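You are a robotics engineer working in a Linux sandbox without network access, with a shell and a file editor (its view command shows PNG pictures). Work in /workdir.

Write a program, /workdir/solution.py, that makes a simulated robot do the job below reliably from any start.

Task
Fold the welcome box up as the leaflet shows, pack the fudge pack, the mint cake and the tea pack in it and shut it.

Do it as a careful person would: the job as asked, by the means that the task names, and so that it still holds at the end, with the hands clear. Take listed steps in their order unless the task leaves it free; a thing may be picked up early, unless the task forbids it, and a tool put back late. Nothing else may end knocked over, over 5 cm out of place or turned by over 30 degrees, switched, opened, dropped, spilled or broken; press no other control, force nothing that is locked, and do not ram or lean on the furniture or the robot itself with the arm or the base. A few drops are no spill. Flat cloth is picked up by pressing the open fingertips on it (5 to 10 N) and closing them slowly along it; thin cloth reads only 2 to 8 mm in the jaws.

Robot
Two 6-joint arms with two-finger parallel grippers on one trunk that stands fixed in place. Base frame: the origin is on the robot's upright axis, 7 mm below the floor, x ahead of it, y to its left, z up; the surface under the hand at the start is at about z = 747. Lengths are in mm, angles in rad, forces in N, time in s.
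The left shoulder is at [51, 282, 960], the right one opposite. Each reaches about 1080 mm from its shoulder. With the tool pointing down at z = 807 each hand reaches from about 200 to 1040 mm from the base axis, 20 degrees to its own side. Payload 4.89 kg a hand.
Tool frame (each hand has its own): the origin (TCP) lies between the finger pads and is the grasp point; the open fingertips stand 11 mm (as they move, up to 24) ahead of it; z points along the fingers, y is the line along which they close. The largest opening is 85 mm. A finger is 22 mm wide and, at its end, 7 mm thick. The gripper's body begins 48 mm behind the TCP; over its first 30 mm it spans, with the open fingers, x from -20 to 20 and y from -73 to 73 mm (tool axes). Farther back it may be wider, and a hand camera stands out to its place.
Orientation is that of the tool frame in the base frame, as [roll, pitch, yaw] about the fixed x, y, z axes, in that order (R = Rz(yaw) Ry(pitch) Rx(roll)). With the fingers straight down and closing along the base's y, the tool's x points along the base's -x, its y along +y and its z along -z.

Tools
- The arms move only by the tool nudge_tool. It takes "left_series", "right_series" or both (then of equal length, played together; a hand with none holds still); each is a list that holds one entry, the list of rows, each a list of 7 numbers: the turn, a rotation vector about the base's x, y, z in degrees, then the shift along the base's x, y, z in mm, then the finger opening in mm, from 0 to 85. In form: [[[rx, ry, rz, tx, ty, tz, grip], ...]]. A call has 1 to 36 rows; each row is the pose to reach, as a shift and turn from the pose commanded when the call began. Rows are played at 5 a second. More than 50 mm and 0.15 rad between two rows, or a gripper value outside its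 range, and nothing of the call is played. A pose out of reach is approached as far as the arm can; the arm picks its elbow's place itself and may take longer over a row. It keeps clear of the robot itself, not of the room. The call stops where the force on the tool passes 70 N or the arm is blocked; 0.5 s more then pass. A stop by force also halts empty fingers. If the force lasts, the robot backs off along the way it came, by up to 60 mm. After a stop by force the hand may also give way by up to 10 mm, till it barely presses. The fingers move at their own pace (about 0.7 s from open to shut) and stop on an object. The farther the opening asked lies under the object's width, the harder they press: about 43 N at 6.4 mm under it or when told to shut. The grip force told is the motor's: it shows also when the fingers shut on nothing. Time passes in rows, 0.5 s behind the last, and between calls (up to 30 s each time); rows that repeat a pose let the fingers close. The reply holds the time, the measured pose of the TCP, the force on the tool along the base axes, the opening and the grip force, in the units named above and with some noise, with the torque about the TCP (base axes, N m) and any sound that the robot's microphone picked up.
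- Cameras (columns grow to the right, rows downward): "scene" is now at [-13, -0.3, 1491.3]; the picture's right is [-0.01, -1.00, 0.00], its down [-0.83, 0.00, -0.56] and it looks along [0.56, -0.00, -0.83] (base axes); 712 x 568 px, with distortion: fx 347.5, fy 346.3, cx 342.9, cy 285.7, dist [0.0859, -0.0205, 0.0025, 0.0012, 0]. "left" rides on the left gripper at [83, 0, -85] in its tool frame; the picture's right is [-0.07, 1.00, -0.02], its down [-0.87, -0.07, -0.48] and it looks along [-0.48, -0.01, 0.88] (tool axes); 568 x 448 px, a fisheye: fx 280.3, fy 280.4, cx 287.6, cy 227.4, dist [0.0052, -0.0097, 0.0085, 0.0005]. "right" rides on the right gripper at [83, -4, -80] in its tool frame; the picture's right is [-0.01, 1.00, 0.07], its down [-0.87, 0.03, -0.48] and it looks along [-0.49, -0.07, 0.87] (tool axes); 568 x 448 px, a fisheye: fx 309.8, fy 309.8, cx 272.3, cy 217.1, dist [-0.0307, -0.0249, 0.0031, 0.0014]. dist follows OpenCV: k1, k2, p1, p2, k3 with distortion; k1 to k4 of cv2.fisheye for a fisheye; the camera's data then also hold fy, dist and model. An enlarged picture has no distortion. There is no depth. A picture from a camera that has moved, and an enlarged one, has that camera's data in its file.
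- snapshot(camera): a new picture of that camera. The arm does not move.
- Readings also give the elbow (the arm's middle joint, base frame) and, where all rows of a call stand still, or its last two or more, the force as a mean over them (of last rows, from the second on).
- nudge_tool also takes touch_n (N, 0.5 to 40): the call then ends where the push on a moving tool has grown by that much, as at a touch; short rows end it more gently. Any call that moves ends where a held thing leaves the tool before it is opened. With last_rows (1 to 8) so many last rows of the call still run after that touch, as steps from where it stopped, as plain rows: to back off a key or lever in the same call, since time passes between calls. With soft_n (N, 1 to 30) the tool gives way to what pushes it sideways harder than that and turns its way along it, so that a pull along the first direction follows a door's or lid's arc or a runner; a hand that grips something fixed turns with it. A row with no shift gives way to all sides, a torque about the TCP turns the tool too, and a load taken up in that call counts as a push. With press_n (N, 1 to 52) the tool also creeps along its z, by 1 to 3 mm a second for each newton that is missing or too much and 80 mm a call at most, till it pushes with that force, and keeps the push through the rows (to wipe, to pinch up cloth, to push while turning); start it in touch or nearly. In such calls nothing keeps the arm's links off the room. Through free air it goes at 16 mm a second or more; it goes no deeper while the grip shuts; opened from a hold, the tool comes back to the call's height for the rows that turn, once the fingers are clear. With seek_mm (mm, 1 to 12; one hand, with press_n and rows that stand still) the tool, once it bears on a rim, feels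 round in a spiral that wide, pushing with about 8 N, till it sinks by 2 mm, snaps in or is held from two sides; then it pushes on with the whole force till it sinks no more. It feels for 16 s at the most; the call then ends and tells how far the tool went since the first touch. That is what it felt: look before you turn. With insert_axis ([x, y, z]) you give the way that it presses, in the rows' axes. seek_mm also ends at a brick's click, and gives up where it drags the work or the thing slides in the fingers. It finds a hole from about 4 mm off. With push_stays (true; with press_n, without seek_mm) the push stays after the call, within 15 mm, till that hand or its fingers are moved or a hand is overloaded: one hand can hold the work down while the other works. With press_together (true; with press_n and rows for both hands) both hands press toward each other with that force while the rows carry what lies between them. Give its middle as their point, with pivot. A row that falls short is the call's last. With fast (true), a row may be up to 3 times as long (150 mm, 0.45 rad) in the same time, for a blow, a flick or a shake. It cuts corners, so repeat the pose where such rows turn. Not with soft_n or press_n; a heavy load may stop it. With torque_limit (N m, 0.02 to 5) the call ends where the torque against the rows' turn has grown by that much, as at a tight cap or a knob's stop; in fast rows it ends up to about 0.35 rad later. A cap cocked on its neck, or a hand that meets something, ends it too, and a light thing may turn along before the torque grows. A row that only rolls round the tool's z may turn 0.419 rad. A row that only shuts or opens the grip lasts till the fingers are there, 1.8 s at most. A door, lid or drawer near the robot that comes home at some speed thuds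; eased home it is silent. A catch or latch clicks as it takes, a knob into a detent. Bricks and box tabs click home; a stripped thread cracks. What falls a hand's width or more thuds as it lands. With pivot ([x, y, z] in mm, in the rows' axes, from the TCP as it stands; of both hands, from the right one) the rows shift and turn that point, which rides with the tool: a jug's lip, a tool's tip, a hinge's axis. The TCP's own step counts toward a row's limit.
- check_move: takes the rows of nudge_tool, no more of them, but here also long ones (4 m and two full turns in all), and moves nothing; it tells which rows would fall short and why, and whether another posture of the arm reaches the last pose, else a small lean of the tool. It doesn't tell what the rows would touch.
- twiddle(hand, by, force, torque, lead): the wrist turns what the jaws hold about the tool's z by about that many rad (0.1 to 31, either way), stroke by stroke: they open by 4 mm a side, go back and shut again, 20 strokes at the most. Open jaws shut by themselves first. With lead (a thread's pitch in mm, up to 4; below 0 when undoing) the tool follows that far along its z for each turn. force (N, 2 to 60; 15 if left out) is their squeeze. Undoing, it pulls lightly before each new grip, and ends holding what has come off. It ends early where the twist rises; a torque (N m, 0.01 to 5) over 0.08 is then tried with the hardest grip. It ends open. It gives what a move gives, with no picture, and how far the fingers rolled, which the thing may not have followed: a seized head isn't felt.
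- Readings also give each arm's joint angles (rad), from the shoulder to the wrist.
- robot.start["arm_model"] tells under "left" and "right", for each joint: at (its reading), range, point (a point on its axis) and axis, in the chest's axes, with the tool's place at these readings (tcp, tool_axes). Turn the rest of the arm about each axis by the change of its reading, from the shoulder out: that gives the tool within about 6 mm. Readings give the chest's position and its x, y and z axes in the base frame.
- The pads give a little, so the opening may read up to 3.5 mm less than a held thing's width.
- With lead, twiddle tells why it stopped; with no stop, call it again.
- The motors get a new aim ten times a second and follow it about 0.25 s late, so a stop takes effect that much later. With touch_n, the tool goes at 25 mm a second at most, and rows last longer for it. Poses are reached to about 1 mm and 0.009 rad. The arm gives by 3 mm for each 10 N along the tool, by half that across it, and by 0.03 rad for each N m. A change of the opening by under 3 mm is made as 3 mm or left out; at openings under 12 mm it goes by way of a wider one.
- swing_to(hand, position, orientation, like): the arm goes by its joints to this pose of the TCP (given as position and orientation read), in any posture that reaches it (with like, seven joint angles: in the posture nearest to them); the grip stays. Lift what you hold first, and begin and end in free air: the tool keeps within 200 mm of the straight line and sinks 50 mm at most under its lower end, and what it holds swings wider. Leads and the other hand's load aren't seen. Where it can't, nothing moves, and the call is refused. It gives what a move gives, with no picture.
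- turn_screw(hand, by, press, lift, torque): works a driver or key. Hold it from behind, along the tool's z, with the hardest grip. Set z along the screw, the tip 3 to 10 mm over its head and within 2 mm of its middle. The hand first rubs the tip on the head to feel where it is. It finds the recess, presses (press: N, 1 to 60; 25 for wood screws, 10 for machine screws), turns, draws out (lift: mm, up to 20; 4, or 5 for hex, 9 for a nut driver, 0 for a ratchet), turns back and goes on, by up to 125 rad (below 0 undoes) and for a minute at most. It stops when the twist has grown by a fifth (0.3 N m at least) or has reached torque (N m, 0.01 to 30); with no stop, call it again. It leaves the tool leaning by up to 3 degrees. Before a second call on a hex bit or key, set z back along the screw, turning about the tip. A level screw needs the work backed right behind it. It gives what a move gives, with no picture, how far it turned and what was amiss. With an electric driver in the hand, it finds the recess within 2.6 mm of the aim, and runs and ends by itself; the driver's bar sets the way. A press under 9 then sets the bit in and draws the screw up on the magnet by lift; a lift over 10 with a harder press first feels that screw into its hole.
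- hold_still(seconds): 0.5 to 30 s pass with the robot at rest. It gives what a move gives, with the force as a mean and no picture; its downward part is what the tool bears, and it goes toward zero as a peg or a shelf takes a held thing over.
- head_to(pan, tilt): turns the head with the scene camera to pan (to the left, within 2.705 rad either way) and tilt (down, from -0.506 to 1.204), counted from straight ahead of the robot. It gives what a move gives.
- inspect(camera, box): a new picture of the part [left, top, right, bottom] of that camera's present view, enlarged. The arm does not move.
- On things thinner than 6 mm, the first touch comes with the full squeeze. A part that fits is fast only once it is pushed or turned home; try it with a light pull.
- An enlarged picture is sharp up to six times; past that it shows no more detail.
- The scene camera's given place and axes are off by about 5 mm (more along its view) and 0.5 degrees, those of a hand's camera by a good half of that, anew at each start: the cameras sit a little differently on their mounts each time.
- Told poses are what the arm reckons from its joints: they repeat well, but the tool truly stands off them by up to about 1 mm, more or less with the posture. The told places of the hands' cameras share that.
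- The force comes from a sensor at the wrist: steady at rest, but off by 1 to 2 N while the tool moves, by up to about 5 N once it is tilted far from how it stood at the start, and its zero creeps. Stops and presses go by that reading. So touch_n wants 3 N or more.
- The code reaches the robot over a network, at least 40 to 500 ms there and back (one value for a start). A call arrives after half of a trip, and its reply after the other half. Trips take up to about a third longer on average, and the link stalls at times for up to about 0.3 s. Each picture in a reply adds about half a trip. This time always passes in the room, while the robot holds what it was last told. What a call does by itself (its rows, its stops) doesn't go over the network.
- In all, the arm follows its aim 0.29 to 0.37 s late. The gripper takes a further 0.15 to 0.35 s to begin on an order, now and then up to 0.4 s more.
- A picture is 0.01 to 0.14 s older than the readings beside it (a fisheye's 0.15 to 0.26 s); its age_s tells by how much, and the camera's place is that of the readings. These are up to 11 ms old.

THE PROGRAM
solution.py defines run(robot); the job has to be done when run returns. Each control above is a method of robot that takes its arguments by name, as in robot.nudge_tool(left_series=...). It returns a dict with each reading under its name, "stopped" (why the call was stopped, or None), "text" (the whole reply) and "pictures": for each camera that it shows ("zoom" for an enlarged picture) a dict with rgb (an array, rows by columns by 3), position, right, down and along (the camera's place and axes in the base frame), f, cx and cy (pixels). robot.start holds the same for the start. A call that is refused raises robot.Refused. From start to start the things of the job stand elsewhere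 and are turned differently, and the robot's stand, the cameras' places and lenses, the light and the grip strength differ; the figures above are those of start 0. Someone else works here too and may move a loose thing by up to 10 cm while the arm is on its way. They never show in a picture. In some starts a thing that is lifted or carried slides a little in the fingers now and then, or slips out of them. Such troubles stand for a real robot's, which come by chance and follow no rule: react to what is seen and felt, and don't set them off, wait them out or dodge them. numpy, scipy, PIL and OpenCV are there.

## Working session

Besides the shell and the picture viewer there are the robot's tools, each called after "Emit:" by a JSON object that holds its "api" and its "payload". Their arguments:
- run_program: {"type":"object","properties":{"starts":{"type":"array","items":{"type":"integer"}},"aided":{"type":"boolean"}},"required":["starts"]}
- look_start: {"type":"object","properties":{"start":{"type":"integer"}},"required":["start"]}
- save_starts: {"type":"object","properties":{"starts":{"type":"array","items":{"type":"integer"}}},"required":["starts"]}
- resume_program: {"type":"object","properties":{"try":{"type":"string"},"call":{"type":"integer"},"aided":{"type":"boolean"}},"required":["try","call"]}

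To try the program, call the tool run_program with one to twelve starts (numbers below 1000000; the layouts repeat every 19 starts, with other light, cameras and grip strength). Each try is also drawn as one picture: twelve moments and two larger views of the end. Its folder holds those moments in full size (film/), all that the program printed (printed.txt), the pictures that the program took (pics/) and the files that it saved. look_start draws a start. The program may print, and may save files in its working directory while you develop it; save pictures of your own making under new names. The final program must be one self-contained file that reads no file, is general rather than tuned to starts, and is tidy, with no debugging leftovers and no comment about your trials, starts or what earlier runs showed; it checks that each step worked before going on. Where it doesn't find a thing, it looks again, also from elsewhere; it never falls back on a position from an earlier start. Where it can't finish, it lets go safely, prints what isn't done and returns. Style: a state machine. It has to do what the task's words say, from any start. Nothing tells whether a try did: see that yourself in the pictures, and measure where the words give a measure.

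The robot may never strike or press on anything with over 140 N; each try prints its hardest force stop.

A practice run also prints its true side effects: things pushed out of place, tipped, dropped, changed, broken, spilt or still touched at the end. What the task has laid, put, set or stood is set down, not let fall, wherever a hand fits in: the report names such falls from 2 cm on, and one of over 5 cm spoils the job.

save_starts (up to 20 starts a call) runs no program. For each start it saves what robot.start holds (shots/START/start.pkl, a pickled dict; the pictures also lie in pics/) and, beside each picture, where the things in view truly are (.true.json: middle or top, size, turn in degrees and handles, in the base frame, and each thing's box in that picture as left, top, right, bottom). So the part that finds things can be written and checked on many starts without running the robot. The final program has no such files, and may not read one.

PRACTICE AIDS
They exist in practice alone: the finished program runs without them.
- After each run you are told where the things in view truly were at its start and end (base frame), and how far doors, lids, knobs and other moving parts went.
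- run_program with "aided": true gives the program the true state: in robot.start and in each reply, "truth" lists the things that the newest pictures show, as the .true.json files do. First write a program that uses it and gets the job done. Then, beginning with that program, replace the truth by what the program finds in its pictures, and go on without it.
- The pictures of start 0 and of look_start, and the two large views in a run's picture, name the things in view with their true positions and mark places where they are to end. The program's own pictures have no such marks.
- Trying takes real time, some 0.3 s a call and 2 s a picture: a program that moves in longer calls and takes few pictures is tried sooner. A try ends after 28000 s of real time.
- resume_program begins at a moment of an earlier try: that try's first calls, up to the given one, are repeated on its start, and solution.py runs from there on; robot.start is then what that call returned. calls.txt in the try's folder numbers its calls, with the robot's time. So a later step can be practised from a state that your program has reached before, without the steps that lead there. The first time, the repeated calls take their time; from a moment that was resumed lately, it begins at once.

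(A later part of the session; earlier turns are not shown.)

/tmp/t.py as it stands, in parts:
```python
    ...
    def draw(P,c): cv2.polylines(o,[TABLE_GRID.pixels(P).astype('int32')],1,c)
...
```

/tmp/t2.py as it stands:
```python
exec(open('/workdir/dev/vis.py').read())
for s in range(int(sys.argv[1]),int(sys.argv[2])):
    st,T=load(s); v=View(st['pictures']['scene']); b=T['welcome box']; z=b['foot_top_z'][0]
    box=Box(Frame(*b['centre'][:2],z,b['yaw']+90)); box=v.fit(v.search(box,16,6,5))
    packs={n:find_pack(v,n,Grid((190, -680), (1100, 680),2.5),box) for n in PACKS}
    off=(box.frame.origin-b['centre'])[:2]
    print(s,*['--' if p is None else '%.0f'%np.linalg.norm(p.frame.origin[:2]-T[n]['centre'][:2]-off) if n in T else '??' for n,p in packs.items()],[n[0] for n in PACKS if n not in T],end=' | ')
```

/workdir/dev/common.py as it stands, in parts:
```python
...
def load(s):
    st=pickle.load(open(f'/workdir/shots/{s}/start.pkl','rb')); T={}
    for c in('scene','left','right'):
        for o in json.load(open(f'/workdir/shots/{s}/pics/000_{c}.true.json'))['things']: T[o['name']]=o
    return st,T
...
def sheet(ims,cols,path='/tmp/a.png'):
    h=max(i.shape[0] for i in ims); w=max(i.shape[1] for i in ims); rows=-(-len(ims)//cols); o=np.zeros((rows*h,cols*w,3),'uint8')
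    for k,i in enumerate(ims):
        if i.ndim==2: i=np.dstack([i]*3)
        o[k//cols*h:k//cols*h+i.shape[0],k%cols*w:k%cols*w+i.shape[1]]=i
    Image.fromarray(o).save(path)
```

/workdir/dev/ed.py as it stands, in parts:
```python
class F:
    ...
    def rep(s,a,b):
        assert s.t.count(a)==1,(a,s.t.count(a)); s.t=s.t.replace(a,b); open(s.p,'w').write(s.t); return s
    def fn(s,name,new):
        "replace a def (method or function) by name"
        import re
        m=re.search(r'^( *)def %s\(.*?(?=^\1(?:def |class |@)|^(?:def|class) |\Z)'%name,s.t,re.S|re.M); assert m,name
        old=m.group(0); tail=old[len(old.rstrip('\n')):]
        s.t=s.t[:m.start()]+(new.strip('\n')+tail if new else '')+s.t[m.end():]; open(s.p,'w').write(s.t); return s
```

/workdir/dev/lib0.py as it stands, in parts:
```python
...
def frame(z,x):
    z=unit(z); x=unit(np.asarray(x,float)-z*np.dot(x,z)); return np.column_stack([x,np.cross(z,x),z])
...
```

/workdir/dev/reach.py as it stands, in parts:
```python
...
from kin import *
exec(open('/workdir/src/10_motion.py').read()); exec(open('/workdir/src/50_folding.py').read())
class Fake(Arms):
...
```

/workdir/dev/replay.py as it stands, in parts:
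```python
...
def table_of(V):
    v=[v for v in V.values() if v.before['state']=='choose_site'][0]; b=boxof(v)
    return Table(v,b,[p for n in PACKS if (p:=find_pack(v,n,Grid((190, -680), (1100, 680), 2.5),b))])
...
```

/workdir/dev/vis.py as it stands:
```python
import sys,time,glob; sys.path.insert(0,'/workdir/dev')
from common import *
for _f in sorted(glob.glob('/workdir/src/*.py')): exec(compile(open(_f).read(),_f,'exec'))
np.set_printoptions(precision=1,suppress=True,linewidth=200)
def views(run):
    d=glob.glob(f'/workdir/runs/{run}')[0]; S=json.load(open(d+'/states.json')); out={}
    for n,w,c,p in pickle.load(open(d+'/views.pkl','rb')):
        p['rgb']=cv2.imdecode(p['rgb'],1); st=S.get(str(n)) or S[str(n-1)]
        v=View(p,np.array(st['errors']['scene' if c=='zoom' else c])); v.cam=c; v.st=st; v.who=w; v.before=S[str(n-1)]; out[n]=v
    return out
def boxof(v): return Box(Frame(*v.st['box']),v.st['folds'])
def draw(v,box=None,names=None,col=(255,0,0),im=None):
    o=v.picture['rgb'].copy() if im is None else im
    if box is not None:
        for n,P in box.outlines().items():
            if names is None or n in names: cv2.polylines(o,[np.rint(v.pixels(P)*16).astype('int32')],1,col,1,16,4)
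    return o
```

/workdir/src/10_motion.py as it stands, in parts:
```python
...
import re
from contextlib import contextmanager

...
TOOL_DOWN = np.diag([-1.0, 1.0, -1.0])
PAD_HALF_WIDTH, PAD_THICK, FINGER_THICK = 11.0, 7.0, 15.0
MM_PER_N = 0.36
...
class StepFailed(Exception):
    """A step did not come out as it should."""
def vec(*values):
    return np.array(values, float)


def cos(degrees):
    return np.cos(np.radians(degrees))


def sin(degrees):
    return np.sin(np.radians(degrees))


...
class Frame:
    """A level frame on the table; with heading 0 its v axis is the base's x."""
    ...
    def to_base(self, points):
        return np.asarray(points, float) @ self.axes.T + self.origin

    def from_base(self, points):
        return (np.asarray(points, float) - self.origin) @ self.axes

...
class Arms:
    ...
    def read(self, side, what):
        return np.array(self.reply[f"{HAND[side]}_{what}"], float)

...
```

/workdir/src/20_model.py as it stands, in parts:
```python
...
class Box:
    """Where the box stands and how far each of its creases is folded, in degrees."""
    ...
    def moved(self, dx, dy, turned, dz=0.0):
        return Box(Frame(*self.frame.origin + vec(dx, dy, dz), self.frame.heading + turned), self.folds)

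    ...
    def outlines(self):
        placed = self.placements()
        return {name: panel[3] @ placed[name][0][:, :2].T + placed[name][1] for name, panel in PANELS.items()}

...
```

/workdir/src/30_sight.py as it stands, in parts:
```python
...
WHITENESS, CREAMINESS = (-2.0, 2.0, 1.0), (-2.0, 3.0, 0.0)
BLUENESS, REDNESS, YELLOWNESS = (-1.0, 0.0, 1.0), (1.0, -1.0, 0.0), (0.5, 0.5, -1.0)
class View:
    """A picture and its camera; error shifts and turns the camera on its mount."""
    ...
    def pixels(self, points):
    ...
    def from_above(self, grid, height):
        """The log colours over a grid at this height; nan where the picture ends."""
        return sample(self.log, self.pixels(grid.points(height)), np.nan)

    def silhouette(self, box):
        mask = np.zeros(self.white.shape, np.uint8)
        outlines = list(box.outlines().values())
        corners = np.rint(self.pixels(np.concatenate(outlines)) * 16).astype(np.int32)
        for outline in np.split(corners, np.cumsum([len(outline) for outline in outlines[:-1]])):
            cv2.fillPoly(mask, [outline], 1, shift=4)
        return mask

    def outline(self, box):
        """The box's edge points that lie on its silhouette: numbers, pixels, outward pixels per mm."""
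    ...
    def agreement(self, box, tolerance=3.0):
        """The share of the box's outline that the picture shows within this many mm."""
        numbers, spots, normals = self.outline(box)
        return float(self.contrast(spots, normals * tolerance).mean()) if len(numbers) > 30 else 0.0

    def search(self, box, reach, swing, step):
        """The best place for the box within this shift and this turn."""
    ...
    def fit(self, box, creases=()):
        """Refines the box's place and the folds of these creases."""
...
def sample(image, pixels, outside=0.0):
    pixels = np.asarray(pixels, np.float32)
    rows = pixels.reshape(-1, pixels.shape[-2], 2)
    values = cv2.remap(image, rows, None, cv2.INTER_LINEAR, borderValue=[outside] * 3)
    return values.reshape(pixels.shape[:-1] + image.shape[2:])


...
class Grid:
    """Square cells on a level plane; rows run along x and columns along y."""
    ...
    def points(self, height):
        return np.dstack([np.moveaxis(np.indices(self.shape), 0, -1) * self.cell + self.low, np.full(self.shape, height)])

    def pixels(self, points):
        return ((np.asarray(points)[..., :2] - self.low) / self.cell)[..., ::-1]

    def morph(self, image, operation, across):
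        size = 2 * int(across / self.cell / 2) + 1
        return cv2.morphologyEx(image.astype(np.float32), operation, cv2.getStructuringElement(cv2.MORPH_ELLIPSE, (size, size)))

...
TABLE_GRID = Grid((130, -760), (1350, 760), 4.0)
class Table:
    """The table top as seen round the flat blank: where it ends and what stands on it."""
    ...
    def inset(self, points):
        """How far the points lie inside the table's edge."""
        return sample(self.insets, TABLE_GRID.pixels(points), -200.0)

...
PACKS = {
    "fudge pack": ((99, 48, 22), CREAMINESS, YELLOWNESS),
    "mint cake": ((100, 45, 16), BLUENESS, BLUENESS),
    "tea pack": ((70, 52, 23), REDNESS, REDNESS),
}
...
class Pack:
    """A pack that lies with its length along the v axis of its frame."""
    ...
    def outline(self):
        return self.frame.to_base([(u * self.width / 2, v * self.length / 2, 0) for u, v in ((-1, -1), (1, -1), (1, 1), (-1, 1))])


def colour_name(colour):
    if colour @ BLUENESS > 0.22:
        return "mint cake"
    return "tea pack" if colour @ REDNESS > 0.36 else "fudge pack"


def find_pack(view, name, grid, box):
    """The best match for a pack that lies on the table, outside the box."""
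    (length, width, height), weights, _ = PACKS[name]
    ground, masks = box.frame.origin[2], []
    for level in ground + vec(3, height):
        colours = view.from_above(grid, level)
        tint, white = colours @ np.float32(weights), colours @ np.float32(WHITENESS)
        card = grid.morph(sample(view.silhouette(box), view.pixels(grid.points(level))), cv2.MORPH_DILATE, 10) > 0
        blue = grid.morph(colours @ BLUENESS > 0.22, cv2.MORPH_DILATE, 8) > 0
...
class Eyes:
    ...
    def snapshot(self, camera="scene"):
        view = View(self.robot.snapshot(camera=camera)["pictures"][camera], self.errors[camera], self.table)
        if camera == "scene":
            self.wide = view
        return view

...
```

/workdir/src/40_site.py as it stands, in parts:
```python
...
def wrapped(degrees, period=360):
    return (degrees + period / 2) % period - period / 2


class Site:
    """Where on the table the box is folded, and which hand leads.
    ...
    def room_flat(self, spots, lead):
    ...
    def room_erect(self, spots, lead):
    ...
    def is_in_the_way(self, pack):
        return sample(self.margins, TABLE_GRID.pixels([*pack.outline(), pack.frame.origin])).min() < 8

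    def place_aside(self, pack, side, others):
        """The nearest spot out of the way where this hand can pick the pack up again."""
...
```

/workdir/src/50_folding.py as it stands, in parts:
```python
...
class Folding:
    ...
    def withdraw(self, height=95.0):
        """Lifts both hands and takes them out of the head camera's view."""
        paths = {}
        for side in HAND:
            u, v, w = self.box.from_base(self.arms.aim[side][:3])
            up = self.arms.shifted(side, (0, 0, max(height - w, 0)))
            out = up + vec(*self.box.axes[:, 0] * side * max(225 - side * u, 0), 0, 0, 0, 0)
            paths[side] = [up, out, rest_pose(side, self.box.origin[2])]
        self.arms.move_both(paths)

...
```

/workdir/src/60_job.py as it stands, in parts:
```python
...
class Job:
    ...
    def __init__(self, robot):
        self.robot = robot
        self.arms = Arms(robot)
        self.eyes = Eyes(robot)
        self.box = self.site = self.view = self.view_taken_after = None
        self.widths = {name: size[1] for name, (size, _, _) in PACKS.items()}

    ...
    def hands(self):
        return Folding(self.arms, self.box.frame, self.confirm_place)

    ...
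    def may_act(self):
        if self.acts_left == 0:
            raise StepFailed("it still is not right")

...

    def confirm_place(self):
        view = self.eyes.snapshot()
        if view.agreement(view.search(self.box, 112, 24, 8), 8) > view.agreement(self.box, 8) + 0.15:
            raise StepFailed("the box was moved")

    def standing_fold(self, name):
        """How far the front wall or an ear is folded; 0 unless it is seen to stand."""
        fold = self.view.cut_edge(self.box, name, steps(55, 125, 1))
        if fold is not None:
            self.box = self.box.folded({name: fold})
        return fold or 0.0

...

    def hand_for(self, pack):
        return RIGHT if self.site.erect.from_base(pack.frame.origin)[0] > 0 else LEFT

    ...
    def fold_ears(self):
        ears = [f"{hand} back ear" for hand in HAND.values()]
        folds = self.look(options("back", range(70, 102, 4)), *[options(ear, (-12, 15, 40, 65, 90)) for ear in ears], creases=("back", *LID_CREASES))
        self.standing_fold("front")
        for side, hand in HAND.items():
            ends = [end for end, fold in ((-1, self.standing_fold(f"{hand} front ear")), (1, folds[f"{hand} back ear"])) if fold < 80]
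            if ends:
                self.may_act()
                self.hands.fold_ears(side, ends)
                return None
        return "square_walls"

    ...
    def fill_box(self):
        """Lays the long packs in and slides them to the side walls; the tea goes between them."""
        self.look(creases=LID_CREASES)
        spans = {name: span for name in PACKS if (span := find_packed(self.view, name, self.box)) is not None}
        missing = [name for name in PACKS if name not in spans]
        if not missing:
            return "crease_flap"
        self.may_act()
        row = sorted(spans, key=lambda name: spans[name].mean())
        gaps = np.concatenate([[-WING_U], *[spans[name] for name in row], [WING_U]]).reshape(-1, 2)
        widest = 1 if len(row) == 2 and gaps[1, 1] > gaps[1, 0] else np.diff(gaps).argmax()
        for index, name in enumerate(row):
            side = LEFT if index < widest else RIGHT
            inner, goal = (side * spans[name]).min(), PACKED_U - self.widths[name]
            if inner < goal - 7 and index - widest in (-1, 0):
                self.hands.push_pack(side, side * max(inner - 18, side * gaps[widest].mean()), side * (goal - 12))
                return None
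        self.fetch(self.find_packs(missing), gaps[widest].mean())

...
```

```bash
cd /workdir && grep -n "w@" runs/062_start3/printed.txt | cut -c1-170 | tail -6; sed -n '338,352p' runs/062_start3/printed.txt | sed 's/ *$//' | grep -v -E 'insp$|snap$|can_bring' | cut -c1-190; grep -n -E "^Trouble|fill_box" runs/062_start3/printed.txt | cut -c1-100
```

```text
367:308 656s carry r(201,0,47.5) F(-0,-0,-0) g52.8/20 f@421,-12,752,129,t0 m@517,68,748,125,t0 t@447,-155,786,158,t0 w@467,34,739,-55,t0
369:310 660s carry r(146,329,46.8) F(0,-1,-1) g52.8/20 Rwing=-0 f@507,11,752,155,t0 lid=-3 m@564,124,748,151,t0 t@773,-232,786,90,t0 w@530,71,739,-30,t0
405:337 707s carry r(201,-0,49.0) F(0,-0,0) g52.4/21 f@428,42,752,125,t0 lid=-2 m@534,110,748,124,t0 t@428,-102,788,150,t0 w@478,82,739,-60,t0
407:339 711s carry r(140,361,48.7) F(-0,-0,-0) g52.4/21 f@502,52,752,148,t0 lid=-3 m@577,154,748,147,t0 t@771,-232,787,90,t0 w@533,106,739,-39,t0
428:354 738s carry r(201,-0,47.3) F(0,-0,-0) g52.4/22 f@428,94,752,118,t0 lid=-2 m@545,145,748,119,t0 t@406,-50,786,141,t0 w@484,125,739,-69,t0
430:356 742s carry r(112,398,46.8) F(0,-0,0) g52.4/21 f@497,92,752,137,t0 m@592,179,748,139,t0 t@771,-232,785,90,t0 w@538,140,739,-50,t0
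#    print 1.0 [-0.3 -1.8 -0.2] 0
286 616s take r(261,208,12.6) F(1,-1,0)
287 619s take r(261,208,12.6) F(1,-1,-0) g53.7/11
288 621s take r(261,208,12.5) F(1,-0,0) g52.8/21
289 625s carry r(201,-1,48.6) F(-0,-0,0) g52.8/20 B=91 f@506,-30,752,159,t0 lid=1 m@550,86,748,155,t0 t@563,-174,786,180,t0 w@525,29,739,-23,t0
291 628s carry r(261,208,48.1) F(-1,-1,-1) g52.8/20 lid=-1 t@774,-232,786,90,t0
292 631s set_down r(261,208,12.6) F(-0,-1,2) g52.8/21 t@773,-232,750,90,t0
293 633s set_down r(260,208,11.6) F(1,-1,0)
294 634s set_down r(261,208,49.0) F(0,-1,0)
Trouble with packing the fudge pack, the mint cake and the tea pack: the box was moved
295 638s withdraw l(-373,-146,299.8) F(1,-1,0) r(427,-145,299.1) F(1,-1,0)
256:# 221 fill_box 0.2s err(-0.4,0.4,-0.2) -1.0 a0.99 B90/88 lid-4/-2 flap6/-1 Linner92/94 Rinner92/
279:# 240 fill_box 0.2s err(-0.2,0.5,-0.2) -0.8 a0.98 flap6/-1 Linner92/94 Rinner92/95
291:# 250 fill_box 0.3s err(-0.3,0.3,-0.2) -0.9 a0.98 flap6/-1 Linner92/94 Rinner92/95
315:# 269 fill_box 0.2s err(-0.5,0.4,-0.2) -1.0 a0.98 flap6/-1 Linner92/94 Rinner92/95
328:# 279 fill_box 0.3s err(-0.4,0.3,-0.2) -1.0 a0.99 flap6/-1 Linner92/94 Rinner92/95
348:Trouble with packing the fudge pack, the mint cake and the tea pack: the box was moved
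353:# 298 fill_box 1.0s err(0.6,-0.5,-0.2) -0.2 a0.95 flap-13/-1 Linner92/94 Rinner92/95
373:Trouble with packing the fudge pack, the mint cake and the tea pack: the box was moved
378:# 317 fill_box 1.0s err(-0.5,-0.4,-0.2) 0.3 a0.99 Rinner92/95
391:# 327 fill_box 0.2s err(-0.5,-0.5,-0.2) 0.4 a0.98 Rinner92/95
411:Trouble with packing the fudge pack, the mint cake and the tea pack: the box was moved
414:# 344 fill_box 0.3s err(-0.3,-0.8,-0.2) 0.1 a0.98 flap2/-1 Rinner92/95
434:Trouble with packing the fudge pack, the mint cake and the tea pack: the box was moved
439:# 363 fill_box 1.0s err(-0.6,-1.0,-0.2) -0.1 a0.99 Rinner92/95
452:# 373 fill_box 0.2s err(-0.6,-1.1,-0.2) -0.3 a0.98 flap1/-1 Rinner92/95
465:# 383 fill_box 0.3s err(-0.6,-1.1,-0.2) -0.3 a0.98 flap1/-1 Rinner92/95
478:# 393 fill_box 0.2s err(-0.5,-1.1,-0.2) -0.2 a0.98 flap1/-1 Rinner92/95
491:# 403 fill_box 0.2s err(-0.7,-1.2,-0.2) -0.2 a0.98 flap1/-1 Rinner92/95
504:# 413 fill_box 0.2s err(-0.6,-1.2,-0.2) -0.2 a0.98 flap1/-1 Rinner92/95
507:Trouble with packing the fudge pack, the mint cake and the tea pack: it still is not right
```

```bash
cd /workdir && grep "site" runs/062_start6/printed.txt; sed -n '108,192p' runs/062_start6/printed.txt | sed 's/ *$//' | grep -E '^#|Trouble|w@|bear' | cut -c1-190; echo; grep "site" runs/062_start10/printed.txt; sed -n '22,34p;284,294p' runs/062_start10/printed.txt | sed 's/ *$//' | cut -c1-260; echo;  grep "site" runs/062_start12/printed.txt; sed -n '88,102p' runs/062_start12/printed.txt | sed 's/ *$//' | cut -c1-280
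```

```text
# site 1 [650.   20.  732.5] -18.0 [650.   20.  732.5] -18.0
# 93 fold_ears 0.2s err(-0.1,-0.1,1.0) 0.5 a0.99 B87/147 lid-5/-3 flap3/-4
#    F 86/87
#    LFe 0/-13
97 235s bear_down r(30,-5,6.2) F(1,0,0)
98 236s bear_down r(30,-5,5.7) F(3,-3,16)
# 106 fold_ears 0.3s err(-0.0,-0.1,1.0) 0.5 a0.95 lid-5/-3 flap2/-1
#    F 78/80
#    LFe 92/90
#    RFe 83/-13
110 270s bear_down l(-30,-6,6.2) F(-1,0,2)
111 270s bear_down l(-30,-6,5.6) F(-1,-5,18)
# 116 fold_ears 0.3s err(-0.0,-0.2,1.0) 0.5 a0.98 B77/73 lid-8/-3 flap2/-1
#    F 78/80
#    LFe 92/90
#    RFe 82/-13
# 116 square_walls 0.3s err(-0.0,-0.2,1.0) 0.5 a0.98 B77/73 lid-8/-3 flap2/-1
#    F 78/80
120 295s bear_down l(-30,-5,6.2) F(-1,0,3)
121 296s bear_down l(-30,-5,5.7) F(-0,-5,19)
# 129 square_walls 0.3s err(0.1,0.2,1.0) 0.1 a0.97 B89/86 lid-7/-3 flap1/-1
#    F 86/87
# 129 roll_sides 0.3s err(0.0,0.2,1.0) 0.1 a0.97 B89/86 lid-7/-3 flap1/-1
133 329s bear_down l(-31,-5,6.5) F(-1,1,3)
134 330s bear_down l(-31,-5,5.5) F(-0,-7,26)
158 395s bear_down r(100,-0,53.8) F(0,1,-1)
Trouble with rolling the side walls over: nothing to hold down under the hand
# 160 roll_sides 0.4s err(-0.3,-0.6,1.0) 0.1 a0.85 B89/86 lid-8/-3 Router0/11 Rinner26/22

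# site 1 [445.  -40.  736.1] 6.0 [570.  -20.  736.1] 3.0
20 0s glances snap
# site 1 [445.  -40.  736.1] 6.0 [570.  -20.  736.1] 3.0
21 0s glances snap
22 0s can_bring_to chec  every row is in reach
23 47s line_up l(-230,179,94.9) F(1,0,-0)
24 0s locate snap
#    seen m 105x48 off 3.6 [-0.3 -0.9  7.9]
25 49s line_up l(-224,124,35.9) F(1,0,0)  left hand out of reach, approached as far as the arm can: row 3 (row 3: the arm would meet the robot's body; short by 3.0 mm and 0.0 rad)
Trouble with moving the packs out of the way: a pose is out of reach
26 54s withdraw l(-122,216,299.6) F(0,0,0) r(83,-557,299.8) F(-0,1,0)
27 0s glances snap
28 0s can_bring_to chec  left hand would fall short: row 3 (row 3: the arm would meet the robot's body; short by 8.0 mm and 0.0 rad; another posture of the arm reaches the last pose)
29 0s can_bring_to chec  left hand would fall short: row 2, 3, 4 (row 2: the arm would meet the robot's body; short by 4.0 mm and 0.017 rad; another posture of the arm reaches the last pose)
247 0s look insp
# 247 roll_sides 0.3s err(-0.4,0.9,0.4) 0.1 a0.98 B92/89 lid-7/-3 Linner92/94
# 247 fill_box 0.2s err(-0.5,1.2,0.4) 0.2 a0.98 Linner92/94
248 0s glances snap
249 0s can_bring_to chec  every row is in reach
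250 565s line_up r(361,-112,94.3) F(1,-0,1)
251 0s locate snap
Trouble with packing the fudge pack, the mint cake and the tea pack: the fudge pack is not where it should be
252 569s withdraw l(-428,-130,300.0) F(-0,1,-0) r(370,-168,299.4) F(1,1,0)
253 0s look insp
# 253 fill_box 0.2s err(-0.5,1.2,0.4) 0.4 a0.98 Linner92/94

# site 1 [ 455.  -200.   739.9] -18.0 [550.  -20.  739.9] 3.0
77 164s pry_front_wall l(-1,45,9.4) F(-4,-8,26) r(-0,-144,40.2) F(-1,-1,1) F=18
78 169s stand_front_wall r(23,-34,28.9) F(-0,-8,16) F=143 LFe=-16 RFe=-16 w@461,-202,742,-18,t0
79 179s stand_front_wall hold F=146 LFe=-27 RFe=-27
80 181s stand_front_wall r(24,-125,50.4) F(-0,0,0) F=86 LFe=-12 RFe=-12
81 184s withdraw l(-225,45,95.1) F(1,-0,-0) r(196,-125,95.2) F(1,1,1)  right hand out of reach, approached as far as the arm can: row 9 (row 9: the arm would meet the robot's body; short by 29.0 mm and 0.0 rad)
Trouble with folding the front wall up: a pose is out of reach
82 185s withdraw l(-225,45,129.9) F(0,1,0) r(209,-125,129.5) F(-0,-0,0)  right hand out of reach, approached as far as the arm can: row 2 (row 2: the arm would meet the robot's body; short by 16.0 mm and 0.0 rad)
Trouble with taking the hands away: a pose is out of reach
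83 0s look insp
# 83 raise_front 0.2s err(1.9,0.7,0.6) -0.3 a0.97
#    F 86/86
# 83 raise_back 0.4s err(1.9,0.6,0.6) -0.3 a0.97 B-3/0 lid5/-0 flap-2/0
84 190s approach l(29,25,90.1) F(0,1,-1) r(117,255,89.9) F(0,0,0)
85 194s approach l(30,25,20.2) F(-0,1,0) r(117,255,9.9) F(1,1,1)
86 0s confirm_place snap
```

```bash
cd /workdir
cat > /tmp/t4.py <<'P'
import sys; sys.argv=['',"none"]
exec(open('/workdir/dev/replay.py').read())
rng=np.random.default_rng(0); ims=[]
def wood(view,box):
    m=view.silhouette(box); inner=cv2.erode(m,np.ones((5,5)))>0; ring=(cv2.dilate(m,np.ones((41,41)))>0)&(cv2.dilate(m,np.ones((5,5)))==0)
    ref=np.percentile(view.white[ring],30)
    return (view.white[inner]<ref+.2).mean()
for d in sorted(glob.glob('/workdir/runs/062*')):
    r=d.split('/')[-1]; V=views(r); T=table_of(V); A=[]
    for n,v in V.items():
        if v.who!='confirm_place': continue
        v.table=T; b=boxof(v); a=rng.uniform(0,360); m=b.moved(40*cos(a),40*sin(a),0)
        A.append((n,v.agreement(b,8),v.agreement(v.search(b,112,24,8),8),wood(v,b),v.agreement(m,8),wood(v,m)))
        if A[-1][2]>A[-1][1]+.12 and len(ims)<12 and not(r=='062_start1' and n>310):
            c=v.pixels(b.frame.origin).astype(int); ims.append(draw(v,b)[max(c[1]-150,0):,max(c[0]-150,0):][:240,:300])
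    if A:
        print(r)
        for k,nm in enumerate(('n','here','best','wood','moved','mwood')): print('  %5s'%nm,*['%3d'%(x[k]*(100 if k else 1)) for x in A[:16]])
V=views('062_start10'); ims.append(cv2.resize(V[251].picture['rgb'],(300,240)))
sheet(ims,5)
P
python3 /tmp/t4.py
```

```text
062_start1
      n  54  63  72  86 112 121 130 143 156 169 206 231 268 273 309 327
   here  84  86  67  79  93  88  74  82  77  80  76  75  63  64  76  75
   best  84  86  70  80  94  92  76  85  87  87  84  84  79  78  99  98
   wood   4   4  14   9   1   1  11   9  10   9  12  13  18  18   1   1
  moved  18  39  31  56  38  51   9  39  12  36  36  50  27  47   8  35
  mwood   7  10  15  10   7   6  24  15  24  14  18  13  19  12  17   6
062_start10
      n  63  72  81  95 121 130 139 152 165 178 215
   here  76  86  65  80  93  95  75  79  84  87  80
   best  77  86  70  80  93  95  78  86  88  87  80
   wood   8   4  14   9   0   0  10   8   6   7  12
  moved  17  18  24   8  45  28  15  14  16  28  29
  mwood  10   4  15  24   5  10  26  18  20  13  16
062_start12
      n  53  62  71  86 112 121 130 143 156 169 204 247 258 276 287 304
   here  86  85  69  82  93  93  75  85  88  87  85  99  91  98  77  99
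   best  86  85  69  82  93  94  78  87  89  88  87  99  90  99  74  99
   wood   5   6  13   9   0   1  10   8   7   8  11   0  12   0  11   0
  moved  25  21  17  17  10   8  39  69  13  35  32  31  41  26  47  19
  mwood   7   6  21  19   8  13   9  11  18  12  18  11  18   6  11  14
062_start3
      n  53  62  76 102 111 124 137 150 185 232 243 261 272 290 309 320
   here  93  78  84  94  81  79  85  83  85  97  81  97  67  46  31  81
   best  93  78  85  93  81  84  86  82  84  98  86  99  73  95  74  94
   wood   0   9   8   0   5   5   5   6   7   0  10   0  15   5  25   6
  moved  41  41  53   8  62  50  14  25  12  35  55   9  35  40  15  24
  mwood   4  14  10  12   8   7  17  12  18   7   7  13  11  11  28  18
062_start6
      n  38  47  56  70  96 109 119 132 163 195 230
   here  89  93  75  90  84  83  84  89  81  72  82
   best  89  93  77  91  84  83  87  89  88  76  89
   wood   4   2   9  10   8   8   6   7   9  13   4
  moved  54  27  19  47  22  58  64  39  41  46  48
  mwood   5   5  14  11  20   5   7  12  12  16   3
```

View /tmp/a.png

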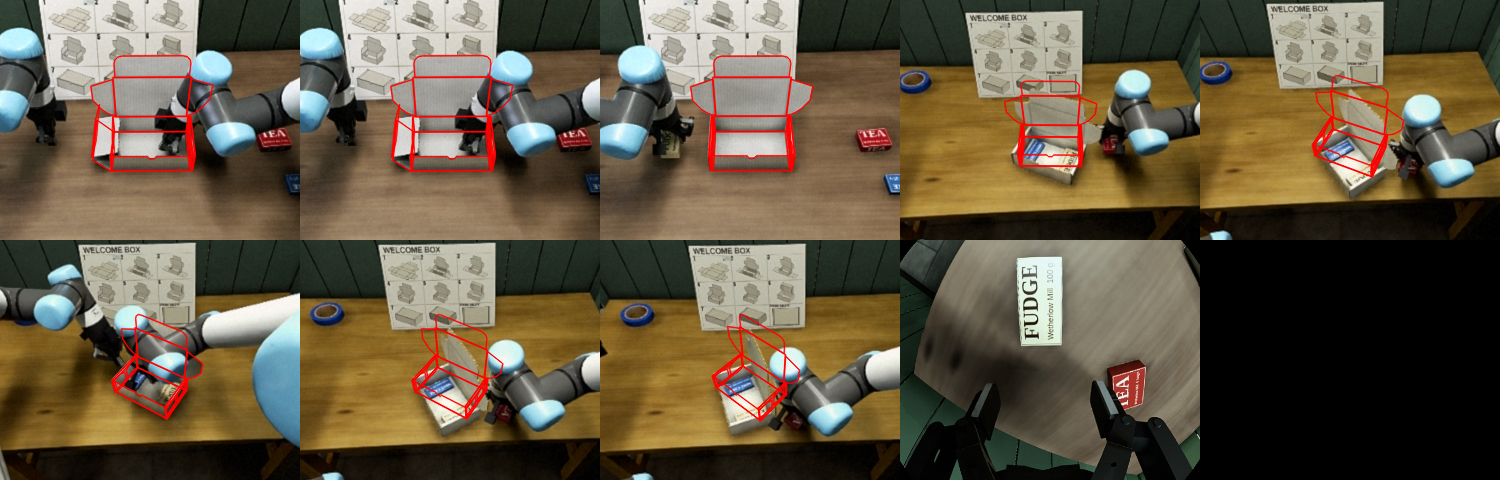

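```bash
cd /workdir && cat > /tmp/t5.py <<'P'
exec(open('/workdir/dev/vis.py').read())
R={}
def add(kind,v,t,name):
    fr=Frame(*t['centre'][:2],t['foot_top_z'][1],t['yaw'])
    c=np.nanmean(sample(v.log,v.pixels(fr.to_base(Grid((-18,-18),(18,18),1).points(0))),np.nan).reshape(-1,3),0)
    g=Grid(fr.origin[:2]-190,fr.origin[:2]+190,4) if kind=='hand' else Grid((190,-680),(1100,680),8)
    w=np.nanmedian(v.from_above(g,t['foot_top_z'][0]).reshape(-1,3)@np.array([BLUENESS,REDNESS]).T,0)
    R.setdefault((kind,name),[]).append([c@BLUENESS,c@BLUENESS-w[0],c@REDNESS,c@REDNESS-w[1],w[0]])
for d in sorted(glob.glob('/workdir/runs/06[12]*')):
    r=d.split('/')[-1]; V=views(r); seen=set()
    for n,v in V.items():
        T=v.st['T']
        if v.cam in('left','right') and v.who!='find_blank':
            aim=np.array(v.before['aim']['-1' if v.cam=='left' else '1'])
            name=min(PACKS,key=lambda k:np.linalg.norm(np.array(T[k]['centre'][:2])-aim[:2]))
            if aim[2]-boxof(v).frame.origin[2]>90 and T[name]['centre'][2]-boxof(v).frame.origin[2]<20: add('hand',v,T[name],name)
        if v.before['state']=='choose_site':
            for name in PACKS: add('scene',v,T[name],name)
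np.set_printoptions(precision=2)
for k,a in sorted(R.items()): a=np.array(a); print(k,len(a),a.min(0),a.max(0))
P
python3 /tmp/t5.py
```

```text
('hand', 'fudge pack') 46 [-0.21  0.18 -0.05 -0.27 -0.82] [-0.03  0.69  0.1  -0.11 -0.22]
('hand', 'mint cake') 20 [ 0.45  0.71 -0.53 -0.76 -0.87] [ 0.94  1.76 -0.22 -0.31 -0.09]
('hand', 'tea pack') 22 [-1.27 -0.71  0.54  0.4  -0.85] [-0.59  0.14  1.14  0.95 -0.26]
('scene', 'fudge pack') 12 [-0.27 -0.04 -0.05 -0.16 -0.84] [-0.03  0.58  0.06 -0.   -0.16]
('scene', 'mint cake') 12 [ 0.49  0.69 -0.54 -0.67 -0.84] [ 0.99  1.46 -0.26 -0.32 -0.16]
('scene', 'tea pack') 12 [-0.93 -0.7   0.55  0.51 -0.84] [-0.64  0.01  1.01  0.86 -0.16]
```

```bash
cd /workdir && cat > /tmp/t6.py <<'P'
exec(open('/workdir/dev/vis.py').read())
v=views('062_start10')[251]; t=v.st['T']['fudge pack']; b=boxof(v); grid=Grid(np.array(t['centre'][:2])-190,np.array(t['centre'][:2])+190,1.25)
col=v.from_above(grid,b.frame.origin[2]+22); tint=col@np.float32(CREAMINESS); white=col@np.float32(WHITENESS)
blue=grid.morph(col@BLUENESS>.22,cv2.MORPH_DILATE,8)>0
t0=tint.copy(); tint[blue]=np.nan
tint=grid.morph(np.nan_to_num(tint,nan=np.nanmedian(tint)),cv2.MORPH_CLOSE,14); ex=grid.morph(tint,cv2.MORPH_TOPHAT,90)
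g=lambda a:np.dstack([np.nan_to_num(a*255).clip(0,255).astype('uint8')]*3)
sheet([np.nan_to_num(np.exp(col)-10).clip(0,255).astype('uint8'),g((t0-3)/3),g(ex/2),g(ex>np.maximum(.22,.38*grid.morph(ex,cv2.MORPH_DILATE,30))),g(white>np.nanmedian(white)+1)],5)
P
python3 /tmp/t6.py
```

```text
(no output)
```

View /tmp/a.png

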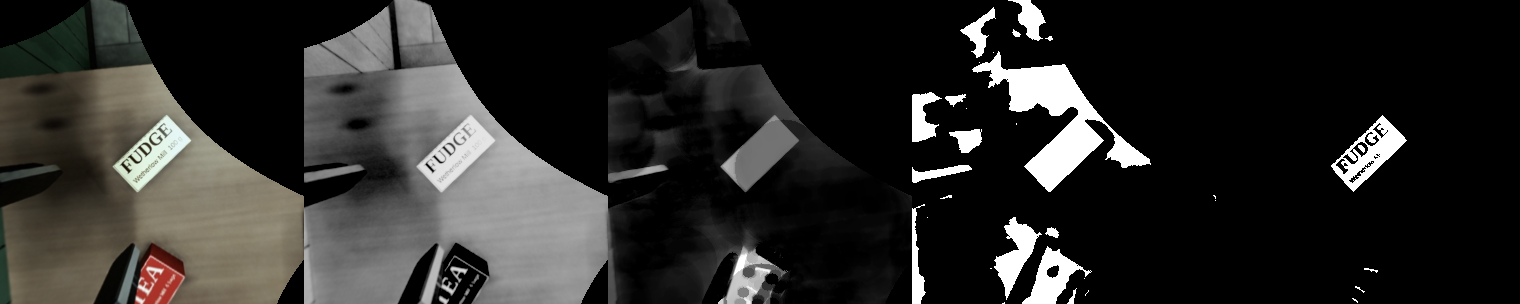

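```bash
cd /workdir && python3 - <<'P'
exec(open('dev/ed.py').read())
f=F('src/30_sight.py')
f.fn('find_pack','''
def tinted_patches(view, weights, grid, box, level):
    """Masks of the pack-sized patches that have this tint: faintly, clearly, strongly."""
    colours = view.from_above(grid, level)
    tint, white = colours @ np.float32(weights), colours @ np.float32(WHITENESS)
    card = grid.morph(sample(view.silhouette(box), view.pixels(grid.points(level))), cv2.MORPH_DILATE, 10) > 0
    if weights == CREAMINESS:
        tint[card | (grid.morph(colours @ BLUENESS > 0.22, cv2.MORPH_DILATE, 8) > 0)] = np.nan
    elif weights == BLUENESS:
        tint = np.maximum(tint, 0)
    tint = grid.morph(np.nan_to_num(tint, nan=np.nanmedian(tint)), cv2.MORPH_CLOSE, 26 if weights == REDNESS else 14)
    excess = grid.morph(tint, cv2.MORPH_TOPHAT, 90)
    excess[excess < 0.38 * grid.morph(excess, cv2.MORPH_DILATE, 30)] = 0
    glaring = (white > np.nanmedian(white[~card]) + 1.0) & ~card
    return [ndimage.binary_fill_holes(grid.morph((excess > least) | glaring, cv2.MORPH_CLOSE, 5)) for least in (0.22, 0.36, 0.55)]


def find_pack(view, name, grid, box):
    """The best match for a pack that lies on the table, outside the box."""
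    (length, width, height), weights, _ = PACKS[name]
    ground, best = box.frame.origin[2], (22.0, None)
    colours = view.from_above(grid, ground + height)
    for foot, top in zip(*[tinted_patches(view, weights, grid, box, ground + level) for level in (3, height)]):
        parts, count = ndimage.label(grid.morph(foot & top, cv2.MORPH_OPEN, 12))
        for number in range(1, count + 1):
            part = parts == number
            (column, row), size, angle = cv2.minAreaRect(cv2.findNonZero(np.uint8(part)))
            middle, (short, long) = grid.low + vec(row, column) * grid.cell, (np.sort(size) + 0.5) * grid.cell
            misfit = np.hypot(long - length, short - width) + 60 * max(0, 0.88 - part.sum() * grid.cell ** 2 / (short * long))
            on_table = view.table is None or view.table.inset([middle])[0] > -25
            if misfit < best[0] and on_table and colour_name(np.nanmean(colours[part], axis=0)) == name:
                heading = (-angle + (90 if size[0] > size[1] else 0) + 90) % 180 - 90
                best = (misfit, Pack(name, Frame(*middle, ground, heading), long, short))
        if best[0] < 11:
            break
    return best[1]
''')
f=F('src/60_job.py')
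f.fn('confirm_place','''
    def confirm_place(self):
        """Glances past the arms at the box. A doubt is raised once; the closer look that follows settles it."""
        view = self.eyes.snapshot()
        here, raised_before = view.agreement(self.box, 8), self.in_doubt
        self.in_doubt = here < 0.62 and view.agreement(view.search(self.box, 112, 24, 8), 8) > here + 0.15
        if self.in_doubt and not raised_before:
            raise StepFailed("the box seems to have been moved")
''')
f.rep("        self.widths = {name","        self.in_doubt, self.tries = False, Counter()\n        self.widths = {name")
f.rep('''            ends = [end for end, fold in ((-1, self.standing_fold(f"{hand} front ear")), (1, folds[f"{hand} back ear"])) if fold < 80]
            if ends:
                self.may_act()
                self.hands.fold_ears(side, ends)
''','''            seen = {-1: self.standing_fold(f"{hand} front ear"), 1: folds[f"{hand} back ear"]} if self.tries[f"{hand} ears"] else {-1: 0, 1: 0}
            ends = [end for end, fold in seen.items() if fold < 80]
            if ends:
                self.may_act()
                self.hands.fold_ears(side, ends)
                self.tries[f"{hand} ears"] += 1
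''')
f.rep("if inner < goal - 7 and index - widest in (-1, 0):\n","if inner < goal - 7 and index - widest in (-1, 0) and self.tries[name] < 2:\n                self.tries[name] += 1\n")
F('src/10_motion.py').rep("from contextlib","from collections import Counter\nfrom contextlib").rep("PAD_HALF_WIDTH, PAD_THICK, FINGER_THICK = 11.0, 7.0, 15.0","PAD_HALF_WIDTH = 11.0")
f=F('src/50_folding.py')
f.rep("out = up + vec(*self.box.axes[:, 0] * side * max(225 - side * u, 0), 0, 0, 0, 0)",
"out = up + vec(*self.box.axes @ vec(side * 225 - u, max(-60 - v, 0), 0), 0, 0, 0, 0) * (side * u < 225)")
P
grep -n "PAD_THICK" src/*; cat dev/kin.py dev/reach.py; python3 /tmp/t2.py 0 12
cat > /tmp/t.py <<'P'
exec(open('/workdir/dev/vis.py').read())
ims=[]
for s in map(int,sys.argv[1:]):
    runs=sorted(glob.glob(f'/workdir/runs/0[6-9][1-9]_start{s}'))
    if runs:
        v=[v for v in views(runs[-1].split('/')[-1]).values() if v.before['state']=='choose_site'][0]; box=boxof(v); z=box.frame.origin[2]
        ps=[find_pack(v,n,Grid((190, -680), (1100, 680),2.5),box) for n in PACKS]
    else:
        st,T=load(s); v=View(st['pictures']['scene']); b=T['welcome box']; z=b['foot_top_z'][0]
        box=v.fit(v.search(Box(Frame(*b['centre'][:2],z,b['yaw']+90)),16,6,5))
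        ps=[Pack(n,Frame(*T[n]['centre'][:2],z,wrapped(T[n]['yaw'],180)),*T[n]['size'][:2]) for n in PACKS]
    tb=Table(v,box,ps); S=Site(tb,box.frame,ps); sp=lambda f:np.array([[*f.origin[:2],f.heading]])
    o=np.nan_to_num(np.exp(v.from_above(TABLE_GRID,z))-10).clip(0,255).astype('uint8')
    def draw(P,c): cv2.polylines(o,[TABLE_GRID.pixels(P).astype('int32')],1,c)
    for P in Box(S.flat).outlines().values(): draw(P,(255,0,255))
    draw(Box(S.erect).outlines()['floor'],(0,0,255)); out=[]
    for p in sorted(ps,key=lambda p:-np.linalg.norm(p.frame.origin-S.erect.origin)):
        if S.is_in_the_way(p):
            a=p.frame.origin; side=S.hand_for(p) if hasattr(S,'hand_for') else (1 if S.erect.from_base(a)[0]>0 else -1)
            p.frame=Frame(*S.place_aside(p,side,[q for q in ps if q is not p]),p.frame.heading); draw(p.outline(),(255,255,0)); draw([a,p.frame.origin],(255,255,0)); out.append('%s(%d,%d)%s'%(p.name[0],*p.frame.origin[:2],'!!'*int(S.is_in_the_way(p))))
    print(s,sp(box.frame)[0].astype(int),S.lead,sp(S.flat)[0].astype(int),S.room_flat(sp(S.flat),S.lead),sp(S.erect)[0].astype(int),S.room_erect(sp(S.erect),S.lead),*out)
    o[np.abs(tb.insets)<5]=(0,255,0); o[np.abs(tb.clearances)<5]=(255,0,0); o=o[::-1,::-1].copy(); cv2.putText(o,str(s),(5,20),0,.6,(255,255,0),2); ims.append(o)
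sheet([cv2.resize(i,None,fx=.9,fy=.9,interpolation=3) for i in ims],5)
P
python3 /tmp/t.py $(seq 0 18)
```

```text
import sys; sys.path.insert(0,'/workdir/dev')
from common import *
from scipy.spatial.transform import Rotation as R
st,_=load(0); M=st['arm_model']; CH=np.array(st['chest position'])
def rot(a,t):
    K=np.array([[0,-a[2],a[1]],[a[2],0,-a[0]],[-a[1],a[0],0]]); return np.eye(3)+np.sin(t)*K+(1-np.cos(t))*K@K
def fk(h,q):
    m=M[h]; Rm=np.eye(3); t=CH.copy(); pts=[]; ax=[]
    for i in range(7):
        p=np.array(m['point'][i]); a=np.array(m['axis'][i],float); pts.append(Rm@p+t); ax.append(Rm@a)
        r=rot(a,q[i]-m['at'][i]); t=Rm@(p-r@p)+t; Rm=Rm@r
    return Rm@np.array(m['tcp'])+t,Rm@np.array(m['tool_axes']).T,np.array(pts),np.array(ax)
J=[0,1,3,4,5,6]
def ik(h,q,p,A):
    q=q.copy()
    for _ in range(30):
        t,B,pts,ax=fk(h,q); e=np.r_[(p-t)/300,R.from_matrix(A@B.T).as_rotvec()]
        if np.abs(e).max()<1e-3: break
        Jm=np.vstack([np.cross(ax[J],t-pts[J]).T/300,ax[J].T]); d=np.linalg.solve(Jm.T@Jm+1e-3*np.eye(6),Jm.T@e); q[J]+=d*min(1,.3/np.abs(d).max()); q[3]=max(q[3],.035)
    return q,np.abs(e).max()*300
Q0={h:np.array(st[h+'_joint angles']) for h in('left','right')}
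if __name__=='__main__':
    np.set_printoptions(precision=1,suppress=True)
    for h in Q0: print(*fk(h,Q0[h]),sep='\n')
import sys; sys.path.insert(0,'/workdir/dev')
from kin import *
exec(open('/workdir/src/10_motion.py').read()); exec(open('/workdir/src/50_folding.py').read())
class Fake(Arms):
    def __init__(s,z): s.aim={k:rest_pose(k,z) for k in HAND}; s.log=[]
    def measured(s,side): return s.aim[side]
    def wait(s,t): pass
    def read(s,*a): return 0
    def move_both(s,paths,speed=220,**o):
        for r in s._rows(paths,400): s.aim.update(r); s.log+=list(r.items())
        if 'touch_n' in o:
            for k in paths: s.aim[k]=s.aim[k]+vec(0,0,14,0,0,0,0)
        return 'touch_n' in o
ST={'front':lambda f:(f.pry_front_wall(),f.stand_front_wall(),f.withdraw()),
'prylid':lambda f:(f.pry_lid(),f.lift_back_wall()),
'back':lambda f:(f.stand_back_wall()),
'ears':lambda f:(f.fold_ears(RIGHT),f.withdraw(),f.fold_ears(LEFT),f.withdraw()),
'square':lambda f:(f.square_front_wall(),f.square_back_wall()),
'side':lambda f:[(f.pry_side_wall(s),f.lift_side_wall(s),f.crease_rim(s),f.roll_side_wall(s),f.seat_rim(s),f.withdraw()) for s in HAND],
'flap':lambda f:f.crease_flap(),
'lid':lambda f:(f.fold_wings(),f.tuck_flap())}
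def test(name,x,y,hd,z=740):
    a=Fake(z); b=Frame(x,y,z,hd); ST[name](Folding(a,b)); q=dict(Q0); worst=0; elb=9; near=999; back=-999; j6=0; low=999; w1=[9,-9]
    for side,p in a.log:
        h=HAND[side]; q[h],e=ik(h,q[h],tcp_of(p),tool_axes(p)); worst=max(worst,e); elb=min(elb,q[h][3]); j6=max(j6,abs(q[h][6])); w1=[min(w1[0],q[h][4]),max(w1[1],q[h][4])]
        t,A,pts,ax=fk(h,q[h]); w=np.array([pts[4],pts[5],t-A[:,2]*242]); near=min(near,w[:,0].min()); L=b.from_base(w); low=min(low,L[:,2].min())
        L2=b.from_base([p[:3],t+A@[83,0,-85],t+A@[-60,0,-146],t+A@[0,60,-64],t+A@[0,-60,-64]])
        back=max(back,(L[:,1]-.7*L[:,2]+73).max(),(L2[:,1]-.7*L2[:,2]+20).max())
    return '%3.0f e%.1f n%3.0f b%3.0f l%3.0f j%.1f'%(worst,elb,near,back,low,j6)
if __name__=='__main__':
    for n in sys.argv[1:] or ST:
        for x in (480,560,600,640,680): print('%7s'%n,x,' | '.join(test(n,x,0,h) for h in(-15,0,15)))
0 11 4 0 [] | 1 7 3 2 [] | 2 277 3 3 [] | 3 5 4 6 [] | 4 3 2 498 [] | 5 4 4 3 [] | 6 7 3 1 [] | 7 10 5 2 [] | 8 5 6 8 [] | 9 655 3 6 [] | 10 2 1 3 [] | 11 3 15 6 [] | 0 [432 -20 -17] 1 [495 -20   0] [10.] [570   0   0] [10.]
1 [414  41  10] 1 [ 415 -100    0] [10.] [550 -20   0] [5.1] m(442,-404) t(574,-348)
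2 [414  36  20] 1 [455 -40   3] [10.] [570 -20   3] [9.] m(642,-348) t(438,-356)
3 [461  43   3] 1 [515  60   3] [10.] [570  20   0] [10.] f(570,-308) t(774,-232)
4 [523 -11   9] 1 [550 -20   0] [10.] [570   0   0] [10.] f(486,332)
5 [ 386 -141  -11] 1 [465 -80 -12] [10.] [ 585 -100  -15] [10.]
6 [674 -28  10] 1 [650  20 -18] [10.] [650  20 -18] [10.] t(850,-308)
7 [586 -38  -6] 1 [590 -40  -6] [10.] [590 -40  -6] [10.] f(750,-360)
8 [552 -28  31] 1 [560 -20   6] [10.] [575 -20   3] [10.] m(842,-260) f(610,-348)
9 [565  33  17] 1 [585  20  -3] [10.] [585  20  -3] [10.] f(662,348)
10 [482 159  75] 1 [445 -40   6] [10.] [570 -20   3] [9.] m(426,504) t(606,-348)
11 [ 456 -163   27] 1 [ 515 -180  -18] [10.] [570 -20   0] [10.] t(662,-460)
12 [384  83  -5] 1 [ 455 -200  -18] [10.] [550 -20   3] [2.9] t(510,-452) m(822,-300)
13 [585  86 -16] 1 [610  20 -15] [10.] [615  20 -15] [10.] m(538,-304)
14 [685  76  -7] 1 [ 685 -180  -18] [10.] [ 685 -200  -18] [10.] f(802,-500) t(858,504)
15 [563 146  -1] 1 [580  40  -3] [10.] [580  20  -3] [10.] m(566,-312) t(758,-288)
16 [516   3   2] 1 [550   0   0] [10.] [570 -20   0] [10.] f(766,-312) t(646,-348)
17 [413  79 -36] 1 [ 440 -200  -18] [10.] [540   0   0] [2.1] m(518,-448) t(634,-496)
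18 [619  16 -25] 1 [585  20  -6] [10.] [590  20  -6] [10.]
```

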